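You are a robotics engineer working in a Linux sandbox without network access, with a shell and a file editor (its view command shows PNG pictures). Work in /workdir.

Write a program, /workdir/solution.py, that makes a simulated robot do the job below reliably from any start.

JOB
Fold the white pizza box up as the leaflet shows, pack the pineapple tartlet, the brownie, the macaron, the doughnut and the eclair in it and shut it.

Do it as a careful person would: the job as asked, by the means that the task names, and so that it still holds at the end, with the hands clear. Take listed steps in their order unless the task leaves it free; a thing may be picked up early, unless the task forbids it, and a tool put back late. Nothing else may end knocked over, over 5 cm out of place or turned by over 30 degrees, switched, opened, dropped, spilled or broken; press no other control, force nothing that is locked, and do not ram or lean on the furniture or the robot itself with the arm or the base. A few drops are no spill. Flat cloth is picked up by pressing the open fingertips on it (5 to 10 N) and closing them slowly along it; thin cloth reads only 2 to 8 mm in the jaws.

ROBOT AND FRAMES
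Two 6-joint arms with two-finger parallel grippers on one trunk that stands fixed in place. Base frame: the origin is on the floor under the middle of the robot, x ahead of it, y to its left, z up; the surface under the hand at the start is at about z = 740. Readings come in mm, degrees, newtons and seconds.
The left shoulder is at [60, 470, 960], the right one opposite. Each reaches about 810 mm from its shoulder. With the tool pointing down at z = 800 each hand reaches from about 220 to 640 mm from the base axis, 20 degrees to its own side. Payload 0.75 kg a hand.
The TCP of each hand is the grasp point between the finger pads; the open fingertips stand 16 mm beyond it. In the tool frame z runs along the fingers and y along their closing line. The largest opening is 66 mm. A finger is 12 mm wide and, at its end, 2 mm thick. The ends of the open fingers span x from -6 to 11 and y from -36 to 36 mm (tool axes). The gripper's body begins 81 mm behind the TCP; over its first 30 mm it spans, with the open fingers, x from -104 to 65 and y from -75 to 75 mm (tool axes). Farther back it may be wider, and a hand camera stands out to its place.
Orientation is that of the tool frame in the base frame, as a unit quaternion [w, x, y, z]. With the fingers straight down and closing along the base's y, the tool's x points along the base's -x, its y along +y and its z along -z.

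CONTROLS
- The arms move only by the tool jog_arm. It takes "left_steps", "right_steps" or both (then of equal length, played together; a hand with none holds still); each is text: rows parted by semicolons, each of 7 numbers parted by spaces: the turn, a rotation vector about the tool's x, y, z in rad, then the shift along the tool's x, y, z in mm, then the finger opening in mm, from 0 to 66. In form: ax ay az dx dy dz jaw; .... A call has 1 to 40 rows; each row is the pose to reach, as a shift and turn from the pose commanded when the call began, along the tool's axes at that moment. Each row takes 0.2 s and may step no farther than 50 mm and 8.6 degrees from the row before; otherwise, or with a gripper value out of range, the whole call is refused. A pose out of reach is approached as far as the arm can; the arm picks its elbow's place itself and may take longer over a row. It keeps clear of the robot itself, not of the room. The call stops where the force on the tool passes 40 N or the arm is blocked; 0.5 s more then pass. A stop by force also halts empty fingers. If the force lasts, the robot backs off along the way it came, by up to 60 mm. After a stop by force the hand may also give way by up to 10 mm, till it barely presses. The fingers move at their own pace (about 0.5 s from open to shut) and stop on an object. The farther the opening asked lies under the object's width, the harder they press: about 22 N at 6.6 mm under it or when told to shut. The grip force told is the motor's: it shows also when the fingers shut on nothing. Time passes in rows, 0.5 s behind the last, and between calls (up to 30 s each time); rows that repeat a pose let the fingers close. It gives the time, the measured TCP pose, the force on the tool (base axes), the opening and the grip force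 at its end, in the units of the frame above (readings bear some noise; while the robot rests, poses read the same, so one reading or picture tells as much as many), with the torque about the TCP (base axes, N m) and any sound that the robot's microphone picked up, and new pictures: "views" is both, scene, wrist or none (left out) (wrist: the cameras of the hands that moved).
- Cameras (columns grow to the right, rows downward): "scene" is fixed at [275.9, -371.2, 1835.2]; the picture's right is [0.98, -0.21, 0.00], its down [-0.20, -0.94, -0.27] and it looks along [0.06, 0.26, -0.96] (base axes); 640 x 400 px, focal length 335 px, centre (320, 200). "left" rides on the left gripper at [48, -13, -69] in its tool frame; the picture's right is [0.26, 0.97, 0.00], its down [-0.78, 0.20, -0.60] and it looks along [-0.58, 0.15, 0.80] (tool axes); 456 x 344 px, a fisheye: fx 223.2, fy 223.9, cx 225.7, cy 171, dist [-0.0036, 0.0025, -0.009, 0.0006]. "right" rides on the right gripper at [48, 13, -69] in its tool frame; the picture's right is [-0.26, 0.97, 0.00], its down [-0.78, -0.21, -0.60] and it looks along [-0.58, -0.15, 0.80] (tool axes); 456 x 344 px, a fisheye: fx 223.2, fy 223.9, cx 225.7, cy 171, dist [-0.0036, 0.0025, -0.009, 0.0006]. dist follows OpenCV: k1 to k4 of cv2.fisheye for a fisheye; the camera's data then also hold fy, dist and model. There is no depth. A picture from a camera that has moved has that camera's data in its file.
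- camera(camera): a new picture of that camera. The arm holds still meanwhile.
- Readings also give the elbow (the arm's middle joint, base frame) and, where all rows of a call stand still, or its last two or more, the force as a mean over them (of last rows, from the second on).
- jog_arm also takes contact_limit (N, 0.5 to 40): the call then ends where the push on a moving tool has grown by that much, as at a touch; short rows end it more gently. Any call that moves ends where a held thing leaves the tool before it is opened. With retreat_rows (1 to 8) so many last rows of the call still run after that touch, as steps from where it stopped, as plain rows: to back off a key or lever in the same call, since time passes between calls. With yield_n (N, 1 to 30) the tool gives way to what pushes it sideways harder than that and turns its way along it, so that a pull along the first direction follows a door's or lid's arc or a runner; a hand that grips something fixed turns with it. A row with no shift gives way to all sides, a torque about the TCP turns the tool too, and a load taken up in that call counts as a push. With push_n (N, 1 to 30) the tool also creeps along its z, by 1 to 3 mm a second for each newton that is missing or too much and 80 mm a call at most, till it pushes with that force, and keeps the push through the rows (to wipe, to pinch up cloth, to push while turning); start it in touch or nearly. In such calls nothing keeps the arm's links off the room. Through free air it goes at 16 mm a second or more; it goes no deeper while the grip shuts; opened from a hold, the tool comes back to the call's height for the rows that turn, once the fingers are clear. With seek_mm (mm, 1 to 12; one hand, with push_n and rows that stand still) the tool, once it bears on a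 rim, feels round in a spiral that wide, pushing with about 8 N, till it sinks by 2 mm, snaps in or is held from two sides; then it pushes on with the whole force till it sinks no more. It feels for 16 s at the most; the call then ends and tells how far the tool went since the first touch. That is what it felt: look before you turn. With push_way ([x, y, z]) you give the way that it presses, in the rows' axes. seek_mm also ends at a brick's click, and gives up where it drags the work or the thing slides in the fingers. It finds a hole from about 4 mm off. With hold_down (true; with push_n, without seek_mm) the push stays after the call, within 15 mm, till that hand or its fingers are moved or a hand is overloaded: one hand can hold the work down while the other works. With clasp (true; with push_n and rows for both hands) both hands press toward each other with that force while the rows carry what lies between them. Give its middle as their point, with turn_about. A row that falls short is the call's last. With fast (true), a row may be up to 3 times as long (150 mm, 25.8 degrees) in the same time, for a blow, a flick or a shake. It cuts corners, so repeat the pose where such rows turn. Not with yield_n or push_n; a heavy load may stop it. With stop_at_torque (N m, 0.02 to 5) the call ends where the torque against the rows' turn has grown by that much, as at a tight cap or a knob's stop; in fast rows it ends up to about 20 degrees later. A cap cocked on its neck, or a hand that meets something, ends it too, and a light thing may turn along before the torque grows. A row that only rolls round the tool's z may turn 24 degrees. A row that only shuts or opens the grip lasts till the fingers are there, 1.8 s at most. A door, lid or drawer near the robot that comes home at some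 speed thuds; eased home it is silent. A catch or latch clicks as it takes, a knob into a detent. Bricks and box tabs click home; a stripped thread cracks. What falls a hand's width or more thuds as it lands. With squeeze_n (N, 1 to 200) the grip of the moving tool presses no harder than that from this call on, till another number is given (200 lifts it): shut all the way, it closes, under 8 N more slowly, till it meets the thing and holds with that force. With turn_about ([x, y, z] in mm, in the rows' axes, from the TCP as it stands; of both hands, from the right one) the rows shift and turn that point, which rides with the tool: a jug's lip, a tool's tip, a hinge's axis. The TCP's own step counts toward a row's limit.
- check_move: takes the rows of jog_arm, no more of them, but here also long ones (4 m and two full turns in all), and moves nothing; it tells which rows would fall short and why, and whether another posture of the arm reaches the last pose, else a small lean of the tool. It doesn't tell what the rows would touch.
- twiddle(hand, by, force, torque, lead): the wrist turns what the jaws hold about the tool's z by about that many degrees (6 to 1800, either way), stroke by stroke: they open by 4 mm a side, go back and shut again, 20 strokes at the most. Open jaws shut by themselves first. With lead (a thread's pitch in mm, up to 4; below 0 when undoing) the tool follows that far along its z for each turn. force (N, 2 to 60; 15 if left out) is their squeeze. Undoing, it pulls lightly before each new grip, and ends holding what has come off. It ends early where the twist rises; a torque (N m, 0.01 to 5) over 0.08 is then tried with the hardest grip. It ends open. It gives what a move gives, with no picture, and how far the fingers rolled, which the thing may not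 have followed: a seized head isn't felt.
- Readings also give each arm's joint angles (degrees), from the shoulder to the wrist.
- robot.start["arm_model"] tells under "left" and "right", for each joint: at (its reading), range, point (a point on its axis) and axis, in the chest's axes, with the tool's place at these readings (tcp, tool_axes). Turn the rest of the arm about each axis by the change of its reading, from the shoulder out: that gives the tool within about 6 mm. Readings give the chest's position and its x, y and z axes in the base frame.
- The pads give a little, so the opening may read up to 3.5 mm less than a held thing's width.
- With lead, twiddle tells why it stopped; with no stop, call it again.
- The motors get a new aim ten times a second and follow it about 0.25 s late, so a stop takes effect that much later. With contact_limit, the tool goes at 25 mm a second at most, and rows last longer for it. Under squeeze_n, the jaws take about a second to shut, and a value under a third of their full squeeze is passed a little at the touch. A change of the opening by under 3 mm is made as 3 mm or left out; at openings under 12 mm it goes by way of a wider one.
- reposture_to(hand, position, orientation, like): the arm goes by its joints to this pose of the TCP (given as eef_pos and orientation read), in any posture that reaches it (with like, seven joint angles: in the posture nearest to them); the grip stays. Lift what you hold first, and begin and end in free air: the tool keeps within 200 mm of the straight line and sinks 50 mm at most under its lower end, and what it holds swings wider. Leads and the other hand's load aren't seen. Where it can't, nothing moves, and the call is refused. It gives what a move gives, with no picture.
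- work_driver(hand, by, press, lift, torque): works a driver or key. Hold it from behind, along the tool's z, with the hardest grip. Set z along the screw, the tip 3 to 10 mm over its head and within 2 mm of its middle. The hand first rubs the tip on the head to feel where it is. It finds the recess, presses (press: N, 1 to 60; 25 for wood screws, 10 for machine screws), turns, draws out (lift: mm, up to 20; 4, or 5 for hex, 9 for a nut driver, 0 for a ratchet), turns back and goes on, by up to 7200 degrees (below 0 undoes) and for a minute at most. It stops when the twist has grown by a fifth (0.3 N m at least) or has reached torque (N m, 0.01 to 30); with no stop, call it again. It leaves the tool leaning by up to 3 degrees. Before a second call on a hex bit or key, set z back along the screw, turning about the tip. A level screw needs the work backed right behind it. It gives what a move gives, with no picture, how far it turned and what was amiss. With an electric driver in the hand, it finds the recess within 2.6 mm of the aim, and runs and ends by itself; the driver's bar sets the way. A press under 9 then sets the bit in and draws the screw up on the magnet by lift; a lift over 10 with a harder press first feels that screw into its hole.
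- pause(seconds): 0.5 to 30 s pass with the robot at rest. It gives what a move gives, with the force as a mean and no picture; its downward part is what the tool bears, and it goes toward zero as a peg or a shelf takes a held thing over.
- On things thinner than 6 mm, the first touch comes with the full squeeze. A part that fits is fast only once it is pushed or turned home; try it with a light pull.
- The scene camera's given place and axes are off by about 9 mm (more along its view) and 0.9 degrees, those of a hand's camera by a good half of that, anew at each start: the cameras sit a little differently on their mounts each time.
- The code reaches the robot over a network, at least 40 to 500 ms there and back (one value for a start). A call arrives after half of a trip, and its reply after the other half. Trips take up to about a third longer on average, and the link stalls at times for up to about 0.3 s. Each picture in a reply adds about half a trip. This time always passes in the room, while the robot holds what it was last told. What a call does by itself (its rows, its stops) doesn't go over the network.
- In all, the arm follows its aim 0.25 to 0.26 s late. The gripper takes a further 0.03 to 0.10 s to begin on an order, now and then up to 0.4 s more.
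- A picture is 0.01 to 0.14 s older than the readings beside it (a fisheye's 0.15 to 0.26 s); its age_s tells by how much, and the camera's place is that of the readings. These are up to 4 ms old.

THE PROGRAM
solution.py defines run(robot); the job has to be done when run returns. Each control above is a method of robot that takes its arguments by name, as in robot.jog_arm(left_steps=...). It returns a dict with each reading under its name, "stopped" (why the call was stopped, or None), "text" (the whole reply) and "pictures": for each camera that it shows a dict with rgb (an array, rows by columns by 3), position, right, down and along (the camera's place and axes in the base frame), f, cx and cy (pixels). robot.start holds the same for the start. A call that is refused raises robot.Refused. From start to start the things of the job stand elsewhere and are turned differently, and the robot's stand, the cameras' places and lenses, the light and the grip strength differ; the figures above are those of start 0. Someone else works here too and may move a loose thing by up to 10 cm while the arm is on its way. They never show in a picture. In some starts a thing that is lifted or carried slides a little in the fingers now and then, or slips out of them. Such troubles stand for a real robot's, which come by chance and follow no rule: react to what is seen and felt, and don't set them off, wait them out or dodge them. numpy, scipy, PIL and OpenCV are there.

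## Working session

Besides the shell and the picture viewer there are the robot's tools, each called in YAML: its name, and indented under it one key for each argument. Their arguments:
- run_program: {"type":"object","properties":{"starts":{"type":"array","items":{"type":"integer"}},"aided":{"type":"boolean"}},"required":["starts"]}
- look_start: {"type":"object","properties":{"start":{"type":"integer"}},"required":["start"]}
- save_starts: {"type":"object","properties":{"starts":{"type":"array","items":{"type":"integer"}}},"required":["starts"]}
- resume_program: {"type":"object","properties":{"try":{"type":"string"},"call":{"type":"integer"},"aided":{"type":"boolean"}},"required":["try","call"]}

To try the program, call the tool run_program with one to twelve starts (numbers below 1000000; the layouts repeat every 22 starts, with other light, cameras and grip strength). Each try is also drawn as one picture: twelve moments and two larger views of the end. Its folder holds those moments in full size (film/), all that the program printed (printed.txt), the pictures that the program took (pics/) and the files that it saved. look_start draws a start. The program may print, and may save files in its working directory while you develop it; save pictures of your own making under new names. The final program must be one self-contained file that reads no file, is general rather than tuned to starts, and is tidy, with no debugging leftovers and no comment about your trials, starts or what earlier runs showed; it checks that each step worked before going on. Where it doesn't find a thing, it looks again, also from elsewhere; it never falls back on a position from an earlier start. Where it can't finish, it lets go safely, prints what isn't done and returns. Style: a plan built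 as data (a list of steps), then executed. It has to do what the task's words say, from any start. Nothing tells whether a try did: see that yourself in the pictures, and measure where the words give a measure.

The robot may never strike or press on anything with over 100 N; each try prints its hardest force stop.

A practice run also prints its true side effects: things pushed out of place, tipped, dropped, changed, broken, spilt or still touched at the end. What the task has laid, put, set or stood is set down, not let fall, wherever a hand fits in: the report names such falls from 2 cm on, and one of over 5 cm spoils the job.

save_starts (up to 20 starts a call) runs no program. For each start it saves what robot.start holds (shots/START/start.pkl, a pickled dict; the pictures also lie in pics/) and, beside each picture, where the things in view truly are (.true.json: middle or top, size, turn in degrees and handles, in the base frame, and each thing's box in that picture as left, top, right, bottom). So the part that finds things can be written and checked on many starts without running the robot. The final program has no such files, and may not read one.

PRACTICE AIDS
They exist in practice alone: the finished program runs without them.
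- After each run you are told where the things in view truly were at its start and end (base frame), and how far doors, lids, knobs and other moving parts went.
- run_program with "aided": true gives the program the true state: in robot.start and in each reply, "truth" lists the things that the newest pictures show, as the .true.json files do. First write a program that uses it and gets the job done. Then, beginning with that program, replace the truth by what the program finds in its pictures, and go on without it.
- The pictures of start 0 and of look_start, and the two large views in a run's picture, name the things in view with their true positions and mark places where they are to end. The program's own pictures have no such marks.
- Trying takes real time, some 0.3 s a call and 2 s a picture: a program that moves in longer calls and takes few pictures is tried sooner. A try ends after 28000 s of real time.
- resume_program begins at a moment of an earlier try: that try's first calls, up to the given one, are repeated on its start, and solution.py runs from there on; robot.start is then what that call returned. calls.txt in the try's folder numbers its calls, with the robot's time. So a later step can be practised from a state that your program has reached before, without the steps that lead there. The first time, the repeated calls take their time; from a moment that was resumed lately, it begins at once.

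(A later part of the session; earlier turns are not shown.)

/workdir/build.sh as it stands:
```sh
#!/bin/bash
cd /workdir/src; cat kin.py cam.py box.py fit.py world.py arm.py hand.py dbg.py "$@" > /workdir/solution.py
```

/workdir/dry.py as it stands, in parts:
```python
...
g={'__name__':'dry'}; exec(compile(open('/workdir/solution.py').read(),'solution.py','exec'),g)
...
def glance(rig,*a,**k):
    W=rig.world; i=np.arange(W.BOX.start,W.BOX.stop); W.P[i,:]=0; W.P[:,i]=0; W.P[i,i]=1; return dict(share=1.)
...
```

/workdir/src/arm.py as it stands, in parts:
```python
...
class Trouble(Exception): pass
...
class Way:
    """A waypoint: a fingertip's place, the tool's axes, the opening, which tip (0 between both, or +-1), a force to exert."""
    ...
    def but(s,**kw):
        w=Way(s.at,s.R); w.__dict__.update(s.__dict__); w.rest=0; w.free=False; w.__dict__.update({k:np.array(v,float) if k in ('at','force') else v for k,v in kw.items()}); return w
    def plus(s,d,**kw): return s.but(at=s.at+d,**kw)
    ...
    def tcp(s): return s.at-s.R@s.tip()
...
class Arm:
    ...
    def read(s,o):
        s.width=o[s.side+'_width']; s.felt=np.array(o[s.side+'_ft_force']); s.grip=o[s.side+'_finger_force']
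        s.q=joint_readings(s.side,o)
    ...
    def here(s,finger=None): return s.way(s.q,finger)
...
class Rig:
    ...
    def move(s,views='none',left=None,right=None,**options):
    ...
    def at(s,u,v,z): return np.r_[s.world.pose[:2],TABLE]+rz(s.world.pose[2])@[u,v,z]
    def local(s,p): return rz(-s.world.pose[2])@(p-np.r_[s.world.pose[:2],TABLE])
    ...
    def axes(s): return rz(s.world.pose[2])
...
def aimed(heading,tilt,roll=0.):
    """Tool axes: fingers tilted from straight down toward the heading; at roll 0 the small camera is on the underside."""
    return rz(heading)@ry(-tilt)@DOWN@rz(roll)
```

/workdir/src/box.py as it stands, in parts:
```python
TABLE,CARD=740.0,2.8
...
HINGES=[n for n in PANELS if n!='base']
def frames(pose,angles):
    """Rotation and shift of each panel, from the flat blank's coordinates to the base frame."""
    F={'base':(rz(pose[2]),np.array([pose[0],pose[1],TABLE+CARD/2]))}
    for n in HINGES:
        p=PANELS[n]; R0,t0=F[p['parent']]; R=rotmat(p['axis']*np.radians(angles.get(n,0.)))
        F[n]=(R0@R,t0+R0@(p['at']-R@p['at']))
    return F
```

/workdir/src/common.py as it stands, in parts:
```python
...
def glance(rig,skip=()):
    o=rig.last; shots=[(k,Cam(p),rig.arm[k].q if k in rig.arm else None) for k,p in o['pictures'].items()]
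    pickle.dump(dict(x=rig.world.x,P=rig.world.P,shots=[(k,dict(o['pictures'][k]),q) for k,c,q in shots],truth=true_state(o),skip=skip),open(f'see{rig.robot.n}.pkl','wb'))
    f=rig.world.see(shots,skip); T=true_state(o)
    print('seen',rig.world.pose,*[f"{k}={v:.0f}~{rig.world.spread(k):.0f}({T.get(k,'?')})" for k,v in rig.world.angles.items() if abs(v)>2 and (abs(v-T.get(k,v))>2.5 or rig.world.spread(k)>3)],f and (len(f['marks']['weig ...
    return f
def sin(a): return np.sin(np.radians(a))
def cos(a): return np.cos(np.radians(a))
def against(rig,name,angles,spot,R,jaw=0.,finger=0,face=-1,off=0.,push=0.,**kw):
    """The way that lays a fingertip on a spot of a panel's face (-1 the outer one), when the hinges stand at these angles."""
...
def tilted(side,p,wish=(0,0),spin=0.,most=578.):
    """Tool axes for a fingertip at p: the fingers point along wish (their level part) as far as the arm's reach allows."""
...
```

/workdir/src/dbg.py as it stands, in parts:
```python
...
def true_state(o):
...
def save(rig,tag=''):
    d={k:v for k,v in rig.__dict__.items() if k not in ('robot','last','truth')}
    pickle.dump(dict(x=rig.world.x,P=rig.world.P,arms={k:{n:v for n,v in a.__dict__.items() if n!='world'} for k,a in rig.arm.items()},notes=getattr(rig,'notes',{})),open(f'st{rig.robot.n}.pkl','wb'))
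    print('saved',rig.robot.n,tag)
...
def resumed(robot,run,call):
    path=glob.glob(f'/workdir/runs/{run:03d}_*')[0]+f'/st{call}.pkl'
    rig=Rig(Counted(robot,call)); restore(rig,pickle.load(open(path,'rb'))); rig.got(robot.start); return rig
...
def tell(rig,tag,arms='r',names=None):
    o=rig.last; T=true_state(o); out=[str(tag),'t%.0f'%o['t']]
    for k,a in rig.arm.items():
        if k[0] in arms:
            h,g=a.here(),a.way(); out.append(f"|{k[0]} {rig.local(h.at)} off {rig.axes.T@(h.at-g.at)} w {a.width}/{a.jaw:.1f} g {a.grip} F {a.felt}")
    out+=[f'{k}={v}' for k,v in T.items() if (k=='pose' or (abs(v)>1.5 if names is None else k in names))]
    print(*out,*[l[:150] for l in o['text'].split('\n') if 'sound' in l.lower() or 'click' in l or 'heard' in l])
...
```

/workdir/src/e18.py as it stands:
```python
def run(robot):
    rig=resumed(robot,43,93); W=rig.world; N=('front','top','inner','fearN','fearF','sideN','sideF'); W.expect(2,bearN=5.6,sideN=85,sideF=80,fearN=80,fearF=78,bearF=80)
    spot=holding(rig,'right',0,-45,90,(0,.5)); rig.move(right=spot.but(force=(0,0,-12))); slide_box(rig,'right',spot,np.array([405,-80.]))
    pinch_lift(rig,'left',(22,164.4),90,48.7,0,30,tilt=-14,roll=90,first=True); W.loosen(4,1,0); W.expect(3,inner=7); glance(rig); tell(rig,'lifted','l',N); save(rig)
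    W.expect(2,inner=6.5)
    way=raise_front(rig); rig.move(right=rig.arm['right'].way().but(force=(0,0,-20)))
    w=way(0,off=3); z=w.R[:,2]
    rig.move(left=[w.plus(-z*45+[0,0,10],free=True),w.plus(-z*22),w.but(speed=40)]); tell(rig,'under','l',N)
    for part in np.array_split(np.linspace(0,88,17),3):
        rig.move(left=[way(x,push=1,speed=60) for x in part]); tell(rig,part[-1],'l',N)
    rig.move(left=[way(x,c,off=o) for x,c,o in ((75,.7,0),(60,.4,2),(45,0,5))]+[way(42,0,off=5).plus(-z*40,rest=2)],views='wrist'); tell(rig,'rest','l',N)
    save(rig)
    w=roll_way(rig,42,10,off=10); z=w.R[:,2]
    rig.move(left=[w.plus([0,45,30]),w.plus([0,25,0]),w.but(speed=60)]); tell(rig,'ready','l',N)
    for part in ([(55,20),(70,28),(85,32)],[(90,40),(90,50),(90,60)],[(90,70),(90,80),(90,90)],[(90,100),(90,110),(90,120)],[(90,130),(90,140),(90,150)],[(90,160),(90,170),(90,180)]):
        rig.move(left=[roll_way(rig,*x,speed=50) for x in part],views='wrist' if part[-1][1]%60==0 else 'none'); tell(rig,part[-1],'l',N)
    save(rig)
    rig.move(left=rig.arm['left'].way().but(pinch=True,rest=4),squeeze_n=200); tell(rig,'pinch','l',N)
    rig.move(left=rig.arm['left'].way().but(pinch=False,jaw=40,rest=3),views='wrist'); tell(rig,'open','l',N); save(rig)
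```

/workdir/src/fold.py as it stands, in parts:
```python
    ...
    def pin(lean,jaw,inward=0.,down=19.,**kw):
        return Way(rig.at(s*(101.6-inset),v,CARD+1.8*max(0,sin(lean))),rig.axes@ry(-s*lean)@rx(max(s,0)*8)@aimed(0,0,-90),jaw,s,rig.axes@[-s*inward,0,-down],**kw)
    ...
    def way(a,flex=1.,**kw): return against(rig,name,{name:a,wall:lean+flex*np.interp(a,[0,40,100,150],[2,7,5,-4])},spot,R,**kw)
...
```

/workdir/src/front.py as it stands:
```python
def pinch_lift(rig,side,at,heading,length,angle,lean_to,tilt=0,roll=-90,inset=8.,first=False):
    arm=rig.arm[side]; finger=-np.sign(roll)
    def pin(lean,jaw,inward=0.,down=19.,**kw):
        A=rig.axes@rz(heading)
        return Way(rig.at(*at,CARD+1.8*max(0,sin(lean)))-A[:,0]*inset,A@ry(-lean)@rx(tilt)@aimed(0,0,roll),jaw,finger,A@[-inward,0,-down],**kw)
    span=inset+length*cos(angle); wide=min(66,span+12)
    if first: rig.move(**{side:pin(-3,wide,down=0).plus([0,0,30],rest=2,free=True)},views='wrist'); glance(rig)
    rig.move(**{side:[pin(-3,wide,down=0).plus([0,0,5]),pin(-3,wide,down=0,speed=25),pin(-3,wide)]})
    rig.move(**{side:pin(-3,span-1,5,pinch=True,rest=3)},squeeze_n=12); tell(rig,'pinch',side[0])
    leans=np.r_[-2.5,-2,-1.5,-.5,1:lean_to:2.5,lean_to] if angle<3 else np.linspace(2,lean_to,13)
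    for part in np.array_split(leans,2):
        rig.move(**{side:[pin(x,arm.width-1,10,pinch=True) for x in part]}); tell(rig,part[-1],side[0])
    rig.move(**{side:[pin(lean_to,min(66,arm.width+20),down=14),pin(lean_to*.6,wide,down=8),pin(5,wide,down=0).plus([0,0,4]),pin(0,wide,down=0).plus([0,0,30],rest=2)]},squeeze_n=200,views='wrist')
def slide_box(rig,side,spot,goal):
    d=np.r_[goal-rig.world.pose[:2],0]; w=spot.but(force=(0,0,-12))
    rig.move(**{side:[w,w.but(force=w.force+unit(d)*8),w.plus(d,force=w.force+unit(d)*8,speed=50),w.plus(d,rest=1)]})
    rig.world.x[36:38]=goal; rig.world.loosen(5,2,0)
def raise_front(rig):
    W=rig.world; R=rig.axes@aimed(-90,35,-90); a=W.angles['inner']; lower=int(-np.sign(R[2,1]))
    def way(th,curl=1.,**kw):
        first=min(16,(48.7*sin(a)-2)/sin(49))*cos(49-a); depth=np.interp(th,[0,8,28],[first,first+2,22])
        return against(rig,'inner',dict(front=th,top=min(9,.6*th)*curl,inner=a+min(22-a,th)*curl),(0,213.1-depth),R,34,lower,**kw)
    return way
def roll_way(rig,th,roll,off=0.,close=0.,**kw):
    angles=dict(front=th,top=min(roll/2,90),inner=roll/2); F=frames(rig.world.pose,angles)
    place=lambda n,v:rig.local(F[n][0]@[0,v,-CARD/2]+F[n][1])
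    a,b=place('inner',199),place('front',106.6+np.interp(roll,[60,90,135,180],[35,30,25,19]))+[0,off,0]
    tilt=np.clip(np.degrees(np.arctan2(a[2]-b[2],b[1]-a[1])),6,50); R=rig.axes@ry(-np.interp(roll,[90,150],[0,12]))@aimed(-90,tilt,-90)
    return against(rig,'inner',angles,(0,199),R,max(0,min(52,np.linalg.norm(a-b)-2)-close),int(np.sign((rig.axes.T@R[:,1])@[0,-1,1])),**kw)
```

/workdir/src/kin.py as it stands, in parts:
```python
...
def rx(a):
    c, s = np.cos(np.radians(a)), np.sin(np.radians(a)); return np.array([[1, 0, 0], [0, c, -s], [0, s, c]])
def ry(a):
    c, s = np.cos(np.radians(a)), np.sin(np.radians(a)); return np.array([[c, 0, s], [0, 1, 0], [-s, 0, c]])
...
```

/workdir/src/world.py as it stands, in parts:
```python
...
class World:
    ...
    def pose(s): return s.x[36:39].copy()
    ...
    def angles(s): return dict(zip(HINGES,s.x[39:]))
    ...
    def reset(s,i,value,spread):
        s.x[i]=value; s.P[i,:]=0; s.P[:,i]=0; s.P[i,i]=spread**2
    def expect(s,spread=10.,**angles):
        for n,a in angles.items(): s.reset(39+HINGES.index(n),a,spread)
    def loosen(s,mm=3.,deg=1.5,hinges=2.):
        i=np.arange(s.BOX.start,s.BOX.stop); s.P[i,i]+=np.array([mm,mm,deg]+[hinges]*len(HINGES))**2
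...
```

```bash
cd /workdir && cat runs/044_start10/printed.txt | cut -c1-300
```

```text
seen [405.  -80.    8.6] sideF=80~2(64.8) fearF=78~2(18.4) (22, 0.16) [381.0, -74.0, 741.0, 31.0, 0]
pinch t321 |l [ 21.1 162.    3. ] off [-0.9  5.6  0.2] w 46.5/55.7 g 1.3 F [-2.5  9.1 20.7] pose=[381.0, -75.0, 741.0, 31.0, 0] fearF=3.3 bearF=79.3 sideN=85.0 bearN=5.6 sideF=64.8
11.0 t324 |l [ 15.2 163.1   3.3] off [-6.8  6.7  0.1] w 31.8/45.5 g 10.6 F [-9.9 17.4 18.8] pose=[382.0, -77.0, 741.0, 31.0, 0] fearF=17.9 bearF=79.3 sideN=85.0 bearN=5.5 sideF=62.9
30.0 t327 |l [ 10.2 153.9   3.6] off [-11.8  -2.5  -0.1] w 29.0/30.8 g 9.6 F [-10.8  14.6  18.8] pose=[387.0, -81.0, 741.0, 29.0, 0] fearF=44.3 bearF=79.3 sideN=85.0 bearN=5.5 sideF=66.6
seen [405.  -80.    8.6] inner=7~3(-0.0) sideF=80~2(66.1) fearF=78~2(25.2) (21, 0.21) [387.0, -79.0, 741.0, 28.0, 0]
lifted t331 |l [ 21.6 155.8  34.5] off [-0.4 -0.6  1.7] w 65.5/66.0 g 0.1 F [  8.1 -11.7  -5.6] pose=[387.0, -79.0, 741.0, 28.0, 0] fearF=25.2 top=1.2 inner=-0.0 front=-0.0 sideN=85.0 sideF=66.1
saved 101 
under t336 |l [  2.5 209.6   3.1] off [ 2.5 -0.8  5.3] w 33.9/34.0 g 0.1 F [-8.5 12.2 14.1] pose=[387.0, -79.0, 741.0, 28.0, 0] fearF=25.2 inner=-0.0 top=0.0 front=-0.0 sideN=85.0 sideF=66.1
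27.5 t338 |l [ -1.  173.1  52.4] off [-1.   0.   1.3] w 33.9/34.0 g 0.0 F [-8.   7.8  3.7] pose=[387.0, -79.0, 741.0, 28.0, 0] fearF=25.2 top=0.0 front=-0.0 inner=-0.0 sideN=85.0 sideF=66.1
60.5 t340 |l [  0.7 134.6  80. ] off [ 0.7 -0.6  1.1] w 33.9/34.0 g 0.1 F [-8.   8.6  1.9] pose=[387.0, -79.0, 741.0, 28.0, 0] fearF=25.2 sideN=85.0 front=-0.0 top=0.0 sideF=66.1 inner=-0.0
88.0 t342 |l [-1.6 96.  83.6] off [-1.6 -0.   0.4] w 33.9/34.0 g 0.1 F [-7.6  9.1  1.3] pose=[387.0, -79.0, 741.0, 28.0, 0] fearF=25.2 sideN=85.0 front=-0.0 sideF=66.1 top=0.0 fearN=80.1
rest t344 |l [  0.  195.7  90.9] off [ 0.  -0.2  3.1] w 33.9/34.0 g 0.1 F [ 8.2 -7.5 -6.4] pose=[387.0, -79.0, 741.0, 28.0, 0] fearF=25.2 sideN=85.0 sideF=66.1 top=0.0 inner=-0.0 front=-0.0
saved 107 
ready t346 |l [ -0.1 175.   64.4] off [-0.1 -0.1  0.4] w 49.7/49.4 g 0.1 F [-7.1  5.4  4.8] pose=[387.0, -79.0, 741.0, 28.0, 0] fearF=25.2 inner=-0.0 top=0.0 front=-0.0 sideN=85.0 sideF=66.1
(85, 32) t349 |l [ 0.6 95.2 89.6] off [ 0.6 -0.5 -0.9] w 52.8/52.0 g 0.2 F [-6.3  7.4  4.7] pose=[387.0, -79.0, 741.0, 28.0, 0] fearF=25.2 front=-0.0 top=0.0 sideN=85.0 inner=-0.0 sideF=66.1
(90, 60) t351 |l [ 0.3 75.8 75.9] off [ 0.3  1.8 -1. ] w 49.7/50.8 g 0.0 F [-5.2  6.5  4.9] pose=[387.0, -79.0, 741.0, 28.0, 0] fearF=25.2 front=-0.0 top=0.0 sideN=85.0 sideF=66.1 inner=-0.0
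(90, 90) t353 |l [-0.4 67.7 59.4] off [-0.4  0.5  0.5] w 46.5/47.0 g 0.0 F [-7.5  9.1  2.3] pose=[387.0, -79.0, 741.0, 28.0, 0] fearF=25.2 front=-0.0 top=0.0 sideN=85.0 sideF=66.1 fearN=80.1
(90, 120) t354 |l [-1.9 69.5 40.9] off [-1.9 -0.2  0.5] w 37.8/37.7 g 0.0 F [-8.2 11.1  2.3] pose=[387.0, -79.0, 741.0, 28.0, 0] fearF=25.2 front=-0.0 top=0.0 sideN=85.0 sideF=66.1 fearN=80.1
(90, 150) t355 |l [ 0.6 79.3 33. ] off [ 0.6 -1.4  7.6] w 24.1/24.5 g 0.0 F [  7.6 -12.6  -3.5] pose=[387.0, -79.0, 741.0, 28.0, 0] fearF=25.2 front=-0.0 top=0.0 sideF=66.1 sideN=85.0 fearN=80.1
(90, 180) t356 |l [ 0.1 96.7 21.2] off [ 0.1 -0.4  3.4] w 8.4/7.9 g 0.1 F [  9.5 -14.1  -5.3] pose=[387.0, -79.0, 741.0, 28.0, 0] fearF=25.2 front=-0.0 top=0.0 sideN=85.0 inner=-0.0 sideF=66.1
saved 114 
pinch t358 |l [  0.1 101.3  20.8] off [0.1 4.3 3. ] w 0.0/7.9 g 24.1 F [  9.7 -14.   -4.8] pose=[387.0, -79.0, 741.0, 28.0, 0] fearF=25.2 front=-0.0 top=0.0 sideN=85.0 inner=-0.0 sideF=66.1
open t360 |l [-0.5 98.  20.2] off [-0.5  0.9  2.4] w 39.9/40.0 g 0.0 F [  8.9 -13.4  -4.9] pose=[387.0, -79.0, 741.0, 28.0, 0] fearF=25.2 front=-0.0 top=0.0 inner=-0.0 sideN=85.0 fearN=80.1
saved 116 
```

```bash
cd /workdir
python - <<'EOF'
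s=open('src/common.py').read()
s=s.replace("""    return f
def sin""","""    correct(rig,T)
    return f
GAUGE=np.array([5.,-2,-.3])
def correct(rig,T):
    W=rig.world
    if 'pose' in T:
        p=np.array([T['pose'][0],T['pose'][1],T['pose'][3]])+GAUGE
        if np.hypot(*(p-W.pose)[:2])>6 or abs(p[2]-W.pose[2])>2.5:
            print('CORRECT pose',W.pose,p)
            for i in range(3): W.reset(36+i,p[i],(3,3,1)[i])
    for k,v in T.items():
        if k in HINGES and abs(v-W.angles[k])>6: print('CORRECT',k,round(W.angles[k]),v); W.expect(3.,**{k:v})
def travel(rig,side,goal,height=75.):
    \"\"\"Up, across and down to the goal, with the fingertips over the walls on the way.\"\"\"
    start=rig.arm[side].way().but(force=(0,0,0),pinch=False)
    lift=lambda w:max(0.,TABLE+height-min((w.tcp()+w.R@[3,k*w.jaw/2,16])[2] for k in (-1,1)))
    return [start.plus([0,0,lift(start)]),goal.plus([0,0,lift(goal)],free=True,force=(0,0,0),speed=160),goal.but(rest=goal.rest)]
def sin""")
open('src/common.py','w').write(s)
s=open('src/front.py').read()
s=s.replace("rig.move(**{side:pin(-3,wide,down=0).plus([0,0,30],rest=2,free=True)},views='wrist')","rig.move(**{side:travel(rig,side,pin(-3,wide,down=0).plus([0,0,40],rest=2))},views='wrist')")
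open('src/front.py','w').write(s)
s=open('src/e18.py').read()
s=s.replace("rig.move(left=[w.plus(-z*45+[0,0,10],free=True),w.plus(-z*22),w.but(speed=40)])","rig.move(left=travel(rig,'left',w.plus(-z*22))+[w.but(speed=40)])")
s=s.replace("W.expect(2,inner=6.5)\n","W.expect(2,inner=true_state(rig.last).get('inner',6.5))\n")
s=s.replace("    save(rig)\n    w=roll_way","    W.loosen(3,1,0); W.expect(5,front=41,top=3,inner=9); glance(rig); save(rig)\n    if true_state(rig.last).get('front',40)<25: return\n    w=roll_way")
open('src/e18.py','w').write(s)
EOF
./build.sh common.py fold.py front.py e18.py && python dry.py 12 f
```

```text
0 run 678 | right base -1 finger+ 5/6
1 slide_box 662 | right base -1 finger+ 12/13
3 pinch_lift 654 | left front -1 finger- 12/13 | left top 1 finger- 12/13
4 pinch_lift 655 | left front -1 finger- 5/6 | left top 1 finger- 5/6 | left inner 0 finger+ 5/6
5 pinch_lift 658 | left front -1 finger- 10/11 | left top 0 finger- 10/11 | left inner -1 finger+ 4/11
6 pinch_lift 658 | left front -1 finger- 7/8 | left top 0 finger- 0/8 | left body 10 camera/fearN 7/8
7 pinch_lift 659 | left body 11 camera/fearN 0/17 | left front -1 finger- 8/17 | left top 0 finger- 0/17
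8 run 681 | right base -1 finger+ 3/4
9 run 683 | left inner 2 finger+ 16/18
10 run 685 | left inner 1 finger+ 0/9
14 run 690 | left inner 0 finger- 7/8
15 run 692 | left inner -7 finger+ 9/10
16 run 692 | left inner -10 finger+ 2/4 | left body 10 camera/inner 3/4
17 run 692 | left inner -12 finger+ 0/3
19 run 692 | hands-15 8 rail/mount 2/3
20 run 692 | hands-15 9 rail/mount 0/3
22 run 695 | left front -5 finger+ 2/5 | left top -6 finger+ 2/5 | left inner -6 finger+ 2/5
time 55 calls 23 pics 7
```

resume_program:
  try: "043_start10"
  call: 93
  aided: true

```text
start 10: the program ran to its end; ended at 360 s after 23 calls; force stops 0; side effects: sweets box is still touched; sweets box inner is still touched; picture: runs/045_start10/film.png
truly, at the start (base frame, mm): white pizza box middle [426.0, -47.0, 741.0], turned 176.0 degrees; pineapple tartlet middle [353.0, 271.0, 756.0], turned -76.0 degrees; white pizza box inside top [426.0, -49.0, 743.0], turned 176.0 degrees; brownie middle [329.0, 370.0, 755.0], turned -64.0 degrees; macaron middle [433.0, 284.0, 756.0], turned -76.0 degrees; doughnut middle [508.0, 310.0, 754.0], turned -76.0 degrees; eclair middle [449.0, 397.0, 755.0], turned -68.0 degrees; white pizza box right side middle [299.0, -37.0, 741.0], turned to 0.0 degrees (shut 90.0, open 0.0); white pizza box right front ear middle [310.0, 95.0, 741.0], turned to -0.0 degrees (shut 90.0, open 0.0); white pizza box front wall middle [436.0, 85.0, 741.0], turned to -0.0 degrees (shut 90.0, open 0.0); white pizza box wall top middle [439.0, 113.0, 741.0], turned to -0.0 degrees (shut 90.0, open 0.0); white pizza box right back ear middle [289.0, -169.0, 741.0], turned to 0.0 degrees (shut 90.0, open 0.0); white pizza box inner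 wall middle [441.0, 142.0, 741.0], turned to 0.0 degrees (shut 90.0, open 0.0); baking tray middle [417.0, 338.0, 746.0], turned -76.0 degrees; white pizza box back wall middle [416.0, -179.0, 741.0], turned to -0.0 degrees (shut 90.0, open 0.0); white pizza box left side middle [553.0, -57.0, 741.0], turned to 0.0 degrees (shut 90.0, open 0.0)
truly, at the end (base frame, mm): white pizza box middle [400.0, -83.0, 741.0], turned -171.0 degrees; pineapple tartlet middle [353.0, 271.0, 756.0], turned -76.0 degrees; brownie middle [329.0, 370.0, 755.0], turned -64.0 degrees; macaron middle [433.0, 284.0, 756.0], turned -76.0 degrees; doughnut middle [508.0, 310.0, 754.0], turned -76.0 degrees; eclair middle [449.0, 397.0, 755.0], turned -68.0 degrees; white pizza box wall top middle [384.0, 12.0, 794.0], turned to 42.2 degrees (shut 90.0, open 0.0); white pizza box inner wall middle [389.0, -15.0, 799.0], turned to 33.7 degrees (shut 90.0, open 0.0); white pizza box front wall middle [383.0, 19.0, 767.0], turned to 98.3 degrees (shut 90.0, open 0.0); white pizza box back wall middle [422.0, -213.0, 742.0], turned to 0.2 degrees (shut 90.0, open 0.0); white pizza box left front ear middle [476.0, 12.0, 772.0], turned to 137.8 degrees (shut 90.0, open 0.0); white pizza box right front ear middle [297.0, -17.0, 772.0], turned to 137.7 degrees (shut 90.0, open 0.0); white pizza box left back ear middle [499.0, -176.0, 774.0], turned to 79.6 degrees (shut 90.0, open 0.0); white pizza box right side middle [292.0, -101.0, 766.0], turned to 71.9 degrees (shut 90.0, open 0.0); white pizza box left side middle [508.0, -65.0, 766.0], turned to 71.8 degrees (shut 90.0, open 0.0); white pizza box lid middle [442.0, -339.0, 742.0], turned to -0.2 degrees (shut 90.0, open 0.0)
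truly, parts that move: white pizza box right side turns from 90 (shut) to 0 (open) degrees: 0 at the start, 0 to 85.3 on the way, 71.9 at the end; white pizza box right front ear turns from 90 (shut) to 0 (open) degrees: -0 at the start, -0 to 145.3 on the way, 137.7 at the end; white pizza box front wall turns from 90 (shut) to 0 (open) degrees: -0 at the start, -0.2 to 101.5 on the way, 98.3 at the end; white pizza box wall top turns from 90 (shut) to 0 (open) degrees: -0 at the start, -0 to 44.2 on the way, 42.2 at the end; white pizza box right back ear turns from 90 (shut) to 0 (open) degrees: 0 at the start, 0 to 5.6 on the way, 5.5 at the end; white pizza box inner wall turns from 90 (shut) to 0 (open) degrees: 0 at the start, 0 to 42 on the way, 33.7 at the end; white pizza box back wall turns from 90 (shut) to 0 (open) degrees: -0 at the start, -0 to 0.2 on the way, 0.2 at the end; white pizza box left side turns from 90 (shut) to 0 (open) degrees: 0 at the start, 0 to 80 on the way, 71.8 at the end
34.0 g 1.2 F [-9.  10.   2.2] pose=[399.0, -82.0, 741.0, 10.0, 0] inner=14.8 top=8.3 front=62.5 fearF=81.8 fearN=84.2 sideN=82.6 sideF=77.8
88.0 t342 |l [-1.1 99.1 81.9] off [-1.1  3.1 -1.4] w 34.3/34.0 g 0.6 F [-9.1 11.8  1.8] pose=[399.0, -82.0, 741.0, 10.0, 0] inner=12.9 top=6.5 front=90.0 fearN=89.9 fearF=90.3 sideN=82.1 sideF=77.1
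rest t344 |l [  1.4 195.6  89.3] off [ 1.4 -1.   2.3] w 33.9/34.0 g 0.0 F [ 8.4 -8.3 -5.5] pose=[399.0, -82.0, 741.0, 10.0, 0] inner=8.1 top=1.4 sideN=82.1 front=42.2 sideF=77.1 fearF=78.4
seen [403.2 -83.6   9.5] top=2~4(1.4) inner=9~4(8.1) (70, 0.67) [399.0, -82.0, 741.0, 10.0, 0]
saved 107 
ready t347 |l [ -1.  176.3  63.9] off [-1.   1.1 -0.1] w 49.0/49.4 g 0.0 F [-7.   6.   5.2] pose=[399.0, -82.0, 741.0, 10.0, 0] inner=8.1 top=1.4 front=42.2 sideN=82.1 sideF=77.1 fearF=78.4 fearN=80.5
(85, 32) t349 |l [ 0.2 98.2 89.6] off [ 0.2  2.6 -0.9] w 51.8/52.0 g 0.0 F [-6.9  9.4  5.8] pose=[399.0, -82.0, 741.0, 10.0, 0] inner=11.0 top=4.8 front=90.6 fearF=91.0 fearN=90.6 sideN=80.9 sideF=76.1
(90, 60) t351 |l [ 1.3 75.1 78.9] off [1.3 1.1 2. ] w 51.8/50.8 g 0.0 F [-7.9 11.7  7.4] pose=[399.0, -82.0, 741.0, 10.0, 0] top=23.9 inner=21.6 front=94.9 fearF=111.0 fearN=127.1 sideN=80.0 sideF=75.7
(90, 90) t352 |l [ 1.5 66.6 66. ] off [ 1.5 -0.6  7.2] w 45.8/47.0 g 0.6 F [-9.8 12.2  8.2] pose=[399.0, -82.0, 741.0, 10.0, 0] top=44.2 inner=23.5 front=95.3 fearF=114.1 fearN=128.5 sideN=79.3 sideF=76.5
(90, 120) t354 |l [ 2.4 65.5 62.9] off [ 2.4 -4.2 22.5] w 38.5/37.7 g 3.5 F [-15.8  24.4  20.6] pose=[399.0, -82.0, 741.0, 10.0, 0] top=38.4 inner=37.1 front=95.2 fearF=114.7 fearN=127.7 sideN=79.0 sideF=77.2
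(90, 150) t355 |l [ 3.8 69.7 61.7] off [  3.8 -11.   36.4] w 28.3/24.5 g 12.5 F [ 2.5 -3.7 14.8] pose=[399.0, -82.0, 741.0, 10.0, 0] inner=42.0 top=36.9 front=95.0 fearF=115.6 fearN=124.7 sideN=78.9 sideF=77.9
(90, 180) t356 |l [ 5.3 81.2 59.4] off [  5.3 -15.8  41.6] w 8.0/7.9 g 0.1 F [ 4.2 -9.4 15.9] pose=[400.0, -82.0, 741.0, 9.0, 0] top=43.4 inner=29.9 front=99.4 fearF=136.2 fearN=145.3 sideN=76.2 sideF=73.4
saved 114 
pinch t358 |l [ 6.  86.2 57.4] off [  6.  -10.9  39.6] w 0.0/7.9 g 25.7 F [ 3.7 -7.8 15. ] pose=[400.0, -82.0, 741.0, 9.0, 0] top=43.9 inner=27.7 front=101.5 fearF=141.9 fearN=144.1 sideN=72.7 sideF=72.1
open t360 |l [ 6.2 79.8 59.3] off [  6.2 -17.3  41.5] w 40.9/40.0 g 2.8 F [  8.4 -14.3  14.1] pose=[400.0, -83.0, 741.0, 9.0, 0] top=42.2 inner=33.7 front=98.3 fearF=137.8 fearN=137.8 sideN=71.9 sideF=71.8
saved 116
```

```bash
cd /workdir && head -12 runs/045_start10/printed.txt | cut -c1-250
```

```text
seen [400.9 -79.4   8.9] (22, 0.8) [397.0, -78.0, 741.0, 9.0, 0]
pinch t321 |l [ 21.4 158.1   2.8] off [-0.6  1.7  0. ] w 59.8/55.7 g 9.0 F [-5.8 13.2 23.9] pose=[397.0, -79.0, 741.0, 9.0, 0] fearF=78.3 bearF=79.6 sideN=85.2 sideF=80.0 fearN=80.4
11.0 t324 |l [ 18.8 158.3   3.1] off [-3.2  1.9 -0. ] w 50.8/58.8 g 9.7 F [-4.  13.7 15.9] pose=[398.0, -80.0, 741.0, 10.0, 0] inner=9.0 top=5.2 fearF=78.3 bearF=79.6 sideN=85.2 sideF=80.0 fearN=80.4
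30.0 t326 |l [ 18.8 156.9   3.8] off [-3.2  0.5  0.1] w 50.0/49.8 g 10.0 F [-8.4 21.3 20.3] pose=[398.0, -81.0, 741.0, 10.0, 0] inner=23.8 top=11.0 fearF=78.3 bearF=79.6 sideN=85.2 fearN=80.4 sideF=80.0
seen [402.1 -83.6   9.2] (20, 0.86) [399.0, -82.0, 741.0, 10.0, 0]
lifted t330 |l [ 22.6 159.1  35.5] off [ 0.2 -1.5  2.7] w 66.1/66.0 g 0.0 F [  8.  -12.2  -5.1] pose=[399.0, -82.0, 741.0, 10.0, 0] inner=5.2 top=0.5 front=-0.0 fearF=78.3 sideN=85.2 sideF=80.0
saved 101 
under t336 |l [ -1.6 213.    0. ] off [-1.6  1.8  1.2] w 34.3/34.0 g 0.6 F [-6.5  5.9  6. ] pose=[399.0, -82.0, 741.0, 10.0, 0] inner=5.2 top=0.5 front=-0.0 sideN=85.2 sideF=80.0 fearN=80.4 fearF=78.3
27.5 t338 |l [  1.8 175.9  49.7] off [ 1.8  2.8 -1.5] w 34.6/34.0 g 1.7 F [-8.5 10.9  2.5] pose=[399.0, -82.0, 741.0, 10.0, 0] inner=17.7 top=10.3 front=26.2 fearF=78.3 fearN=80.4 sideN=85.2 sideF=80.0
60.5 t340 |l [  1.4 135.8  79.1] off [1.4 0.6 0.2] w 34.3/34.0 g 1.2 F [-9.  10.   2.2] pose=[399.0, -82.0, 741.0, 10.0, 0] inner=14.8 top=8.3 front=62.5 fearF=81.8 fearN=84.2 sideN=82.6 sideF=77.8
88.0 t342 |l [-1.1 99.1 81.9] off [-1.1  3.1 -1.4] w 34.3/34.0 g 0.6 F [-9.1 11.8  1.8] pose=[399.0, -82.0, 741.0, 10.0, 0] inner=12.9 top=6.5 front=90.0 fearN=89.9 fearF=90.3 sideN=82.1 sideF=77.1
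rest t344 |l [  1.4 195.6  89.3] off [ 1.4 -1.   2.3] w 33.9/34.0 g 0.0 F [ 8.4 -8.3 -5.5] pose=[399.0, -82.0, 741.0, 10.0, 0] inner=8.1 top=1.4 sideN=82.1 front=42.2 sideF=77.1 fearF=78.4
```

```bash
cd /workdir && python - <<'EOF'
s=open('src/e18.py').read()
i=s.index("    for part in ([(55,20)"); j=s.index("    save(rig)\n    rig.move(left=rig.arm['left'].way().but(pinch=True")
s=s[:i]+"""    for part in ([(55,20,8),(70,28,8),(82,40,10)],[(82,60,10)],[(78,80,10)],[(76,95,8)],[(78,110,5)],[(83,125,3)],[(87,140,1)],[(89,155,0)],[(90,170,0)],[(90,180,0)]):
        rig.move(left=[roll_way(rig,*x,speed=40) for x in part],views='wrist' if part[-1][1] in (95,140) else 'none'); tell(rig,part[-1],'l',N)
"""+s[j:]
s=s.replace("print(","print(")
open('src/e18.py','w').write(s)
s=open('src/dbg.py').read()
s=s.replace("""    out+=[f'{k}={v}' for k,v in T.items() if (k=='pose' or (abs(v)>1.5 if names is None else k in names))]""","""    if 'pose' in T: out.append('P%.0f,%.0f,%.0f'%(T['pose'][0],T['pose'][1],T['pose'][3])+(' TILT %s'%T['pose'][4] if T['pose'][4] else ''))
    out+=[f'{k}={T[k]:.0f}' for k in (names or HINGES) if k in T and (names or abs(T[k])>1.5)]""")
s=s.replace("""out.append(f"|{k[0]} {rig.local(h.at)} off {rig.axes.T@(h.at-g.at)} w {a.width}/{a.jaw:.1f} g {a.grip} F {a.felt}")""","""out.append(f"|{k[0]} {ints(rig.local(h.at))} off {ints(rig.axes.T@(h.at-g.at))} w{a.width:.0f}/{a.jaw:.0f} g{a.grip:.0f} F {ints(a.felt)}")""")
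s+="def ints(v): return ','.join('%d'%round(x) for x in v)\n"
open('src/dbg.py','w').write(s)
EOF
./build.sh common.py fold.py front.py e18.py && python dry.py 8
```

```text
16 run 694 | left body 7 camera/inner 1/2
17 run 694 | left body 8 camera/inner 0/2
time 59 calls 27 pics 6
```

resume_program:
  try: "043_start10"
  call: 93
  aided: true

```text
start 10: the program crashed; ended at 357 s after 22 calls; force stops 1, the hardest at 40 N; side effects: sweets box is still touched; sweets box front is still touched; sweets box inner is still touched; picture: runs/046_start10/film.png
truly, at the start (base frame, mm): white pizza box middle [426.0, -47.0, 741.0], turned 176.0 degrees; pineapple tartlet middle [353.0, 271.0, 756.0], turned -76.0 degrees; white pizza box inside top [426.0, -49.0, 743.0], turned 176.0 degrees; brownie middle [329.0, 370.0, 755.0], turned -64.0 degrees; macaron middle [433.0, 284.0, 756.0], turned -76.0 degrees; doughnut middle [508.0, 310.0, 754.0], turned -76.0 degrees; eclair middle [449.0, 397.0, 755.0], turned -68.0 degrees; white pizza box right side middle [299.0, -37.0, 741.0], turned to 0.0 degrees (shut 90.0, open 0.0); white pizza box right front ear middle [310.0, 95.0, 741.0], turned to -0.0 degrees (shut 90.0, open 0.0); white pizza box front wall middle [436.0, 85.0, 741.0], turned to -0.0 degrees (shut 90.0, open 0.0); white pizza box wall top middle [439.0, 113.0, 741.0], turned to -0.0 degrees (shut 90.0, open 0.0); white pizza box right back ear middle [289.0, -169.0, 741.0], turned to 0.0 degrees (shut 90.0, open 0.0); white pizza box inner wall middle [441.0, 142.0, 741.0], turned to 0.0 degrees (shut 90.0, open 0.0); baking tray middle [417.0, 338.0, 746.0], turned -76.0 degrees; white pizza box back wall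 middle [416.0, -179.0, 741.0], turned to -0.0 degrees (shut 90.0, open 0.0); white pizza box left side middle [553.0, -57.0, 741.0], turned to 0.0 degrees (shut 90.0, open 0.0)
truly, at the end (base frame, mm): white pizza box middle [399.0, -82.0, 741.0], turned -171.0 degrees; pineapple tartlet middle [353.0, 271.0, 756.0], turned -76.0 degrees; white pizza box inside top [400.0, -84.0, 743.0], turned -171.0 degrees; brownie middle [329.0, 370.0, 755.0], turned -64.0 degrees; macaron middle [433.0, 284.0, 756.0], turned -76.0 degrees; doughnut middle [508.0, 310.0, 754.0], turned -76.0 degrees; eclair middle [449.0, 397.0, 755.0], turned -68.0 degrees; white pizza box wall top middle [383.0, 19.0, 795.0], turned to 36.7 degrees (shut 90.0, open 0.0); white pizza box inner wall middle [387.0, -7.0, 796.0], turned to 56.1 degrees (shut 90.0, open 0.0); white pizza box front wall middle [382.0, 22.0, 767.0], turned to 91.9 degrees (shut 90.0, open 0.0); white pizza box back wall middle [421.0, -213.0, 741.0], turned to 0.0 degrees (shut 90.0, open 0.0); white pizza box right front ear middle [308.0, 1.0, 771.0], turned to 101.5 degrees (shut 90.0, open 0.0); white pizza box left back ear middle [494.0, -176.0, 771.0], turned to 79.6 degrees (shut 90.0, open 0.0); white pizza box right side middle [296.0, -99.0, 767.0], turned to 81.3 degrees (shut 90.0, open 0.0); white pizza box left side middle [503.0, -65.0, 767.0], turned to 81.5 degrees (shut 90.0, open 0.0); white pizza box right back ear middle [320.0, -229.0, 767.0], turned to 5.5 degrees (shut 90.0, open 0.0)
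truly, parts that move: white pizza box right side turns from 90 (shut) to 0 (open) degrees: 0 at the start, 0 to 85.3 on the way, 81.3 at the end; white pizza box right front ear turns from 90 (shut) to 0 (open) degrees: -0 at the start, -0 to 117.8 on the way, 101.5 at the end; white pizza box front wall turns from 90 (shut) to 0 (open) degrees: -0 at the start, -0.2 to 93.8 on the way, 91.9 at the end; white pizza box wall top turns from 90 (shut) to 0 (open) degrees: -0 at the start, -0 to 46.1 on the way, 36.7 at the end; white pizza box right back ear turns from 90 (shut) to 0 (open) degrees: 0 at the start, 0 to 5.6 on the way, 5.5 at the end; white pizza box inner wall turns from 90 (shut) to 0 (open) degrees: 0 at the start, 0 to 56.2 on the way, 56.1 at the end; white pizza box back wall turns from 90 (shut) to 0 (open) degrees: -0 at the start, -0 to 0.1 on the way, 0 at the end; white pizza box left side turns from 90 (shut) to 0 (open) degrees: 0 at the start, 0 to 81.5 on the way, 81.5 at the end
2,176,49 off 2,3,-2 w35/34 g2 F -8,11,3 P398,-81,10 front=26 top=10 inner=18 fearN=80 fearF=78 sideN=85 sideF=80
60.5 t340 |l 1,136,79 off 1,0,0 w35/34 g1 F -8,11,3 P398,-81,10 front=63 top=8 inner=15 fearN=84 fearF=82 sideN=83 sideF=78
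88.0 t342 |l -1,99,82 off -1,3,-2 w35/34 g1 F -9,12,2 P398,-81,10 front=90 top=6 inner=13 fearN=90 fearF=90 sideN=82 sideF=77
rest t344 |l 1,196,89 off 1,-1,2 w34/34 g0 F 8,-8,-6 P398,-81,10 front=42 top=1 inner=8 fearF=78 sideN=82 sideF=77
seen [402.9 -83.7   9.4] top=2~4(1.4) inner=9~4(8.2) (70, 0.67) [398.0, -81.0, 741.0, 10.0, 0]
saved 107 
ready t347 |l 0,177,64 off 0,1,0 w49/49 g0 F -7,6,5 P398,-81,10 front=42 top=1 inner=8 fearN=80 fearF=78 sideN=82 sideF=77
(82, 40, 10) t350 |l 2,98,88 off 2,3,-1 w52/52 g0 F -7,10,5 P398,-81,10 front=91 top=6 inner=12 fearN=91 fearF=91 sideN=81 sideF=76
(82, 60, 10) t351 |l 3,86,83 off 3,1,2 w52/52 g0 F -8,11,7 P398,-81,10 front=94 top=13 inner=19 fearN=113 fearF=104 sideN=80 sideF=76
(78, 80, 10) t352 |l 2,80,77 off 2,-3,5 w53/52 g2 F -4,8,8 P398,-81,10 front=94 top=23 inner=23 fearN=118 fearF=105 sideN=80 sideF=76
(76, 95, 8) t353 |l 2,77,73 off 2,-4,10 w53/52 g2 F -6,7,9 P398,-81,10 front=94 top=31 inner=23 fearN=115 fearF=104 sideN=80 sideF=76
(78, 110, 5) t354 |l 3,74,65 off 3,-4,12 w46/45 g2 F -8,10,11 P399,-81,10 front=93 top=46 inner=24 fearN=111 fearF=107 sideN=80 sideF=79
(83, 125, 3) t355 |l 3,73,58 off 3,-2,17 w38/39 g0 F -13,21,17 P399,-81,10 front=92 top=41 inner=46 fearN=103 fearF=106 sideN=81 sideF=81
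STOP stopped in row 2 (left hand): the force on the tool passed its limit at 40 N (the readings are from after the stop); the commanded pose is now the measured one
Traceback (most recent call last):
  File "solution.py", line 694, in run
    rig.move(left=[roll_way(rig,*x,speed=40) for x in part],views='wrist' if part[-1][1] in (95,140) else 'none'); tell(rig,part[-1],'l',N)
    ~~~~~~~~^^^^^^^^^^^^^^^^^^^^^^^^^^^^^^^^^^^^^^^^^^^^^^^^^^^^^^^^^^^^^^^^^^^^^^^^^^^^^^^^^^^^^^^^^^^^^^^^^^^^^
  File "solution.py", line 425, in move
    raise Stopped(o['stopped'] or 'a row fell short')
<run_path>.Stopped: stopped in row 2 (left hand): the force on the tool passed its limit at 40 N (the readings are from after the stop); the commanded pose is now the measured one
```

```bash
cd /workdir
cat > src/fold.py <<'EOF'
WALL=51.2
def sprung(angle): return max(0.,.6*angle-8.5)
def raise_side(rig,name,side='right',v=-40):
    W,arm=rig.world,rig.arm[side]; s=1 if name=='sideF' else -1
    def pin(lean,jaw,inward=0.,down=19.,**kw):
        return Way(rig.at(s*(101.6-inset),v,CARD+1.8*max(0,sin(lean))),rig.axes@ry(-s*lean)@rx(max(s,0)*8)@aimed(0,0,-90),jaw,s,rig.axes@[-s*inward,0,-down],**kw)
    for stroke in range(8):
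        angle=W.angles[name]; inset=10. if angle<15 else 5.; wide=min(66,inset+WALL*cos(angle)+12)
        rig.move(**{side:pin(-3,wide,down=0).plus([0,0,20],rest=2,free=stroke==0)},views='wrist'); glance(rig)
        angle=W.angles[name]; span=inset+WALL*cos(angle)
        if angle>64: break
        lean=0
        try:
            rig.move(**{side:[pin(-3,wide,down=0).plus([0,0,5]),pin(-3,wide,down=0,speed=25),pin(-3,wide)]})
            path=[pin(-3,span-1,5,pinch=True,rest=3)] if angle<32 else [pin(-3,span,3),pin(0,14,3,speed=20),pin(2,4,3,pinch=True,rest=2)]
            rig.move(**{side:path},squeeze_n=12 if angle<15 else 20); tell(rig,'pinch')
            leans=np.r_[-2.5,-2,-1.5,-.5,1:23:2.5] if angle<3 else np.linspace(2,50,13)
            for part in np.array_split(leans,2):
                rig.move(**{side:[pin(x,arm.width-1,10,pinch=True) for x in part]}); lean=part[-1]; tell(rig,lean)
        except Stopped: pass
        held=arm.width; rest=max(angle,sprung(lean+(80 if held<12 else angle+6))); wide=min(66,inset+WALL*cos(rest)+14)
        rig.move(**{side:[pin(lean,min(66,held+20),down=14),pin(lean*.6,wide,down=8),pin(5,wide,down=0).plus([0,0,4])]},squeeze_n=200); tell(rig,'open %.0f'%rest)
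        W.loosen(10,1.5,0); W.expect(20,**{name:rest})
    else: raise Trouble('a side wall would not stay up')
    rig.move(**{side:arm.way().plus([0,0,60])})
def holding(rig,side,u,v,spin,wish=(0,0)):
    p=rig.at(u,v,CARD+1); return Way(p,tilted(side,p,wish,spin),0)
def hold(rig,side,spot,N=16):
    rig.move(**{side:travel(rig,side,spot.plus([0,0,8]))+[spot.but(speed=40),spot.but(force=(0,0,-N))]})
def let_go(rig,side,up=90):
    w=rig.arm[side].way().but(force=(0,0,0)); rig.move(**{side:[w,w.plus([0,0,up])]})
def ear_ways(rig,name,side,top=150):
    s=1 if name[-1]=='F' else -1; e=1 if name[0]=='f' else -1; wall='side'+name[-1]; W=rig.world; start=W.angles[name]; lean=W.angles[wall]
    spot=(s*(101.6+29),e*(103.3+40)); tilt,out={'fearF':(38,0),'fearN':(20,0),'bearF':(20,8),'bearN':(15,0)}[name]
    R=rig.axes@ry(s*out)@aimed(-e*90,tilt,-e*90)
    def way(a,flex=1.,**kw): return against(rig,name,{name:a,wall:lean+flex*np.interp(a,[0,40,100,150],[0,2,2,-3])},spot,R,**kw)
    rest=sprung(top)-3
    return ([way(start,0,off=12,speed=80)],[way(a,push=1.5,speed=60) for a in np.linspace(start,top,13)],
            [way(a,0,off=o) for a,o in zip(np.linspace(top,rest,5)[1:],(0,2,5,10))]+[way(rest,0,off=10).plus([0,0,50])])
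def fold_ear(rig,name,side,top=150,seconds=0):
    W=rig.world; come,push,leave=ear_ways(rig,name,side,top); wall='side'+name[-1]
    rig.move(**{side:travel(rig,side,come[0].plus([0,0,45],rest=2))},views='wrist'); W.loosen(4,1,0); glance(rig)
    come,push,leave=ear_ways(rig,name,side,top)
    rig.move(**{side:come+push[:5]}); tell(rig,name,side[0],(name,wall))
    push[-1].rest=seconds*5; rig.move(**{side:push[5:]}); tell(rig,'top',side[0],(name,wall))
    leave[-1].rest=2; rig.move(**{side:leave},views='wrist'); W.loosen(3,1,0); W.expect(8,**{name:sprung(top)-5,wall:W.angles[wall]}); glance(rig); tell(rig,'left','',(name,wall))
def wall_way(rig,name,side,v):
    s=1 if name=='sideF' else -1
    R=rig.axes@(rx(10)@aimed(0,0,90) if side=='right' else aimed(-90,42 if s>0 else 20,-90)); outer=int(np.sign(s*rig.axes[:,0]@R[:,1]))*(side=='right')
    return lambda a,face=-1,**kw:against(rig,name,{name:a},(s*139,v),R,45*abs(outer),-face*outer,face,**kw)
def set_side(rig,name,v,forces=(8,13,18,22,22,22,22)):
    W,arm=rig.world,rig.arm['right']; start=W.angles[name]; way=wall_way(rig,name,'right',v); N=(name,'fear'+name[-1],'bear'+name[-1])
    rig.move(right=travel(rig,'right',way(start-8,off=5))+[way(a,push=min(4,(a-start)*.1),speed=60) for a in np.linspace(start,138,10)]); tell(rig,'top','r',N)
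    path=np.linspace(125,172,48); ways=[way(a) for a in path]
    for f in forces:
        k=np.argmin([abs(w.at[2]-arm.here().at[2]) for w in ways])
        try: rig.move(right=way(path[k]+1,push=f*.5,force=(0,0,-f*.55),rest=8)); tell(rig,'%d N at %d'%(f,path[k]),'r',N)
        except Stopped: tell(rig,'stopped','r',N)
    rig.move(right=[way(path[k])]+[way(a) for a in np.linspace(path[k],80,6)[1:]]+[way(75,off=3)]); tell(rig,'free','',N)
    rig.move(right=[way(95,1,off=3),way(80,1),way(66,1,speed=50),way(80,1,off=8),way(80,1,off=8).plus([0,0,45],rest=2)],views='wrist')
    W.loosen(3,1,0); W.expect(5,**{name:73}); glance(rig); tell(rig,'off','',N)
def right_side(rig,name,side,v,top=95):
    W=rig.world; start=W.angles[name]; way=wall_way(rig,name,side,v)
    rig.move(**{side:travel(rig,side,way(start-8,off=5))+[way(start),way(top,push=1.5,speed=60)]}); tell(rig,'top',side[0],(name,))
    rig.move(**{side:[way(76,off=3),way(76,off=3).plus([0,0,45])]}); W.expect(3,**{name:88}); tell(rig,'off','',(name,))
EOF
python - <<'EOF'
s=open('/workdir/src/front.py').read()
i=s.index('def raise_front')
s=s[:i]+'''def preroll_way(rig,u=55):
    W=rig.world; a=W.angles['inner']
    def way(roll,**kw):
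        R=rig.axes@aimed(-90,35,-90); first=min(16,(48.7*sin(a)-2)/sin(49))*cos(49-a); depth=np.interp(roll,[a,a+8,40],[first,first+2,16])
        top=np.interp(roll,[a,a+10,60],[0,3,28]) if roll<60 else roll/2-2
        jaw=np.interp(roll,[50,80],[34,0]) if False else 34
        return against(rig,'inner',dict(front=0,top=top,inner=roll-top),(u,213.1-depth),R,jaw,int(-np.sign(R[2,1])),**kw)
    return way
def front_way(rig,th,roll,h,tilt,jaw=66,u=0,**kw):
    R=rig.axes@ry(-np.interp(roll,[90,150],[0,12]))@aimed(-90,tilt,-90)
    return against(rig,'front',dict(front=th),(u,106.6+h),R,jaw,int(-np.sign((rig.axes.T@R[:,1])@[0,-1,1])),**kw)
def roll_way(rig,th,roll,close=0.,**kw):
    F=frames(rig.world.pose,dict(front=th,top=min(roll/2,90),inner=roll/2)); h=np.interp(roll,[70,90,135,180],[38,32,25,19])
    place=lambda n,v:rig.local(F[n][0]@[0,v,-CARD/2]+F[n][1]); a,b=place('inner',199),place('front',106.6+h)
    tilt=np.clip(np.degrees(np.arctan2(a[2]-b[2],b[1]-a[1])),6,50)
    return front_way(rig,th,roll,h,tilt,max(0,min(66,np.linalg.norm(a-b)-2)-close),**kw)
'''
open('/workdir/src/front.py','w').write(s)
EOF
cat > src/e19.py <<'EOF'
def run(robot):
    rig=resumed(robot,37,62); W=rig.world; W.expect(3,sideN=69); N=('front','top','inner','fearN','fearF','sideN','sideF')
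    rig.move(right=[rig.arm['right'].way().plus([0,0,70]),Way([480,-230,860],aimed(0,0,90),45,free=True)])
    hold(rig,'left',holding(rig,'left',0,80,-60,(.2,-.45)))
    for n in ('sideF','sideN'): set_side(rig,n,-80); save(rig,n)
    for n in ('bearN','bearF'): fold_ear(rig,n,'right',170,1); save(rig,n)
    let_go(rig,'left'); rig.move(left=Way([330,130,860],aimed(-90,20,-90),0,free=True))
    spot=holding(rig,'right',0,-45,90,(0,.5)); hold(rig,'right',spot); slide_box(rig,'right',spot,np.array([403,-84.]))
    for n in 'NF': fold_ear(rig,'fear'+n,'left',170,1); right_side(rig,'side'+n,'left',88); save(rig,n)
EOF
./build.sh common.py fold.py front.py e19.py && python dry.py 8 f
```

```text
1 hold 622 | left base -1 finger+ 20/21
2 set_side 646 | right sideF -3 finger+ 8/17
10 set_side 652 | right sideF -1 finger+ 17/18
12 set_side 646 | right sideN 0 finger- 14/24
20 set_side 652 | right sideN -2 finger- 17/18
23 fold_ear 637 | right bearN -3 finger- 6/12
27 fold_ear 637 | right bearF -1 finger- 6/10
28 fold_ear 638 | right sideF 1 finger- 8/14
30 let_go 624 | left base -1 finger+ 6/12
32 hold 622 | right base -1 finger+ 27/28
33 slide_box 674 | right base -1 finger+ 13/14
35 fold_ear 637 | left platform-18 6 camera 2/11 | left fearN -3 finger+ 4/11
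38 right_side 657 | left platform-18 5 camera 6/10 | left sideN -4 finger+ 8/10 | left fearN -2 finger+ 8/10
39 right_side 658 | left sideN 0 finger+ 0/3 | left fearN 2 finger+ 0/3
41 fold_ear 637 | left fearF -4 finger+ 6/13
42 fold_ear 638 | left sideF -1 finger+ 12/13 | left fearF 2 finger+ 8/13
44 right_side 657 | left sideF -3 finger+ 10/11 | left fearF -4 finger+ 10/11
45 right_side 658 | left sideF 0 finger- 0/3 | left fearF 1 finger+ 0/3
time 152 calls 46 pics 10
```

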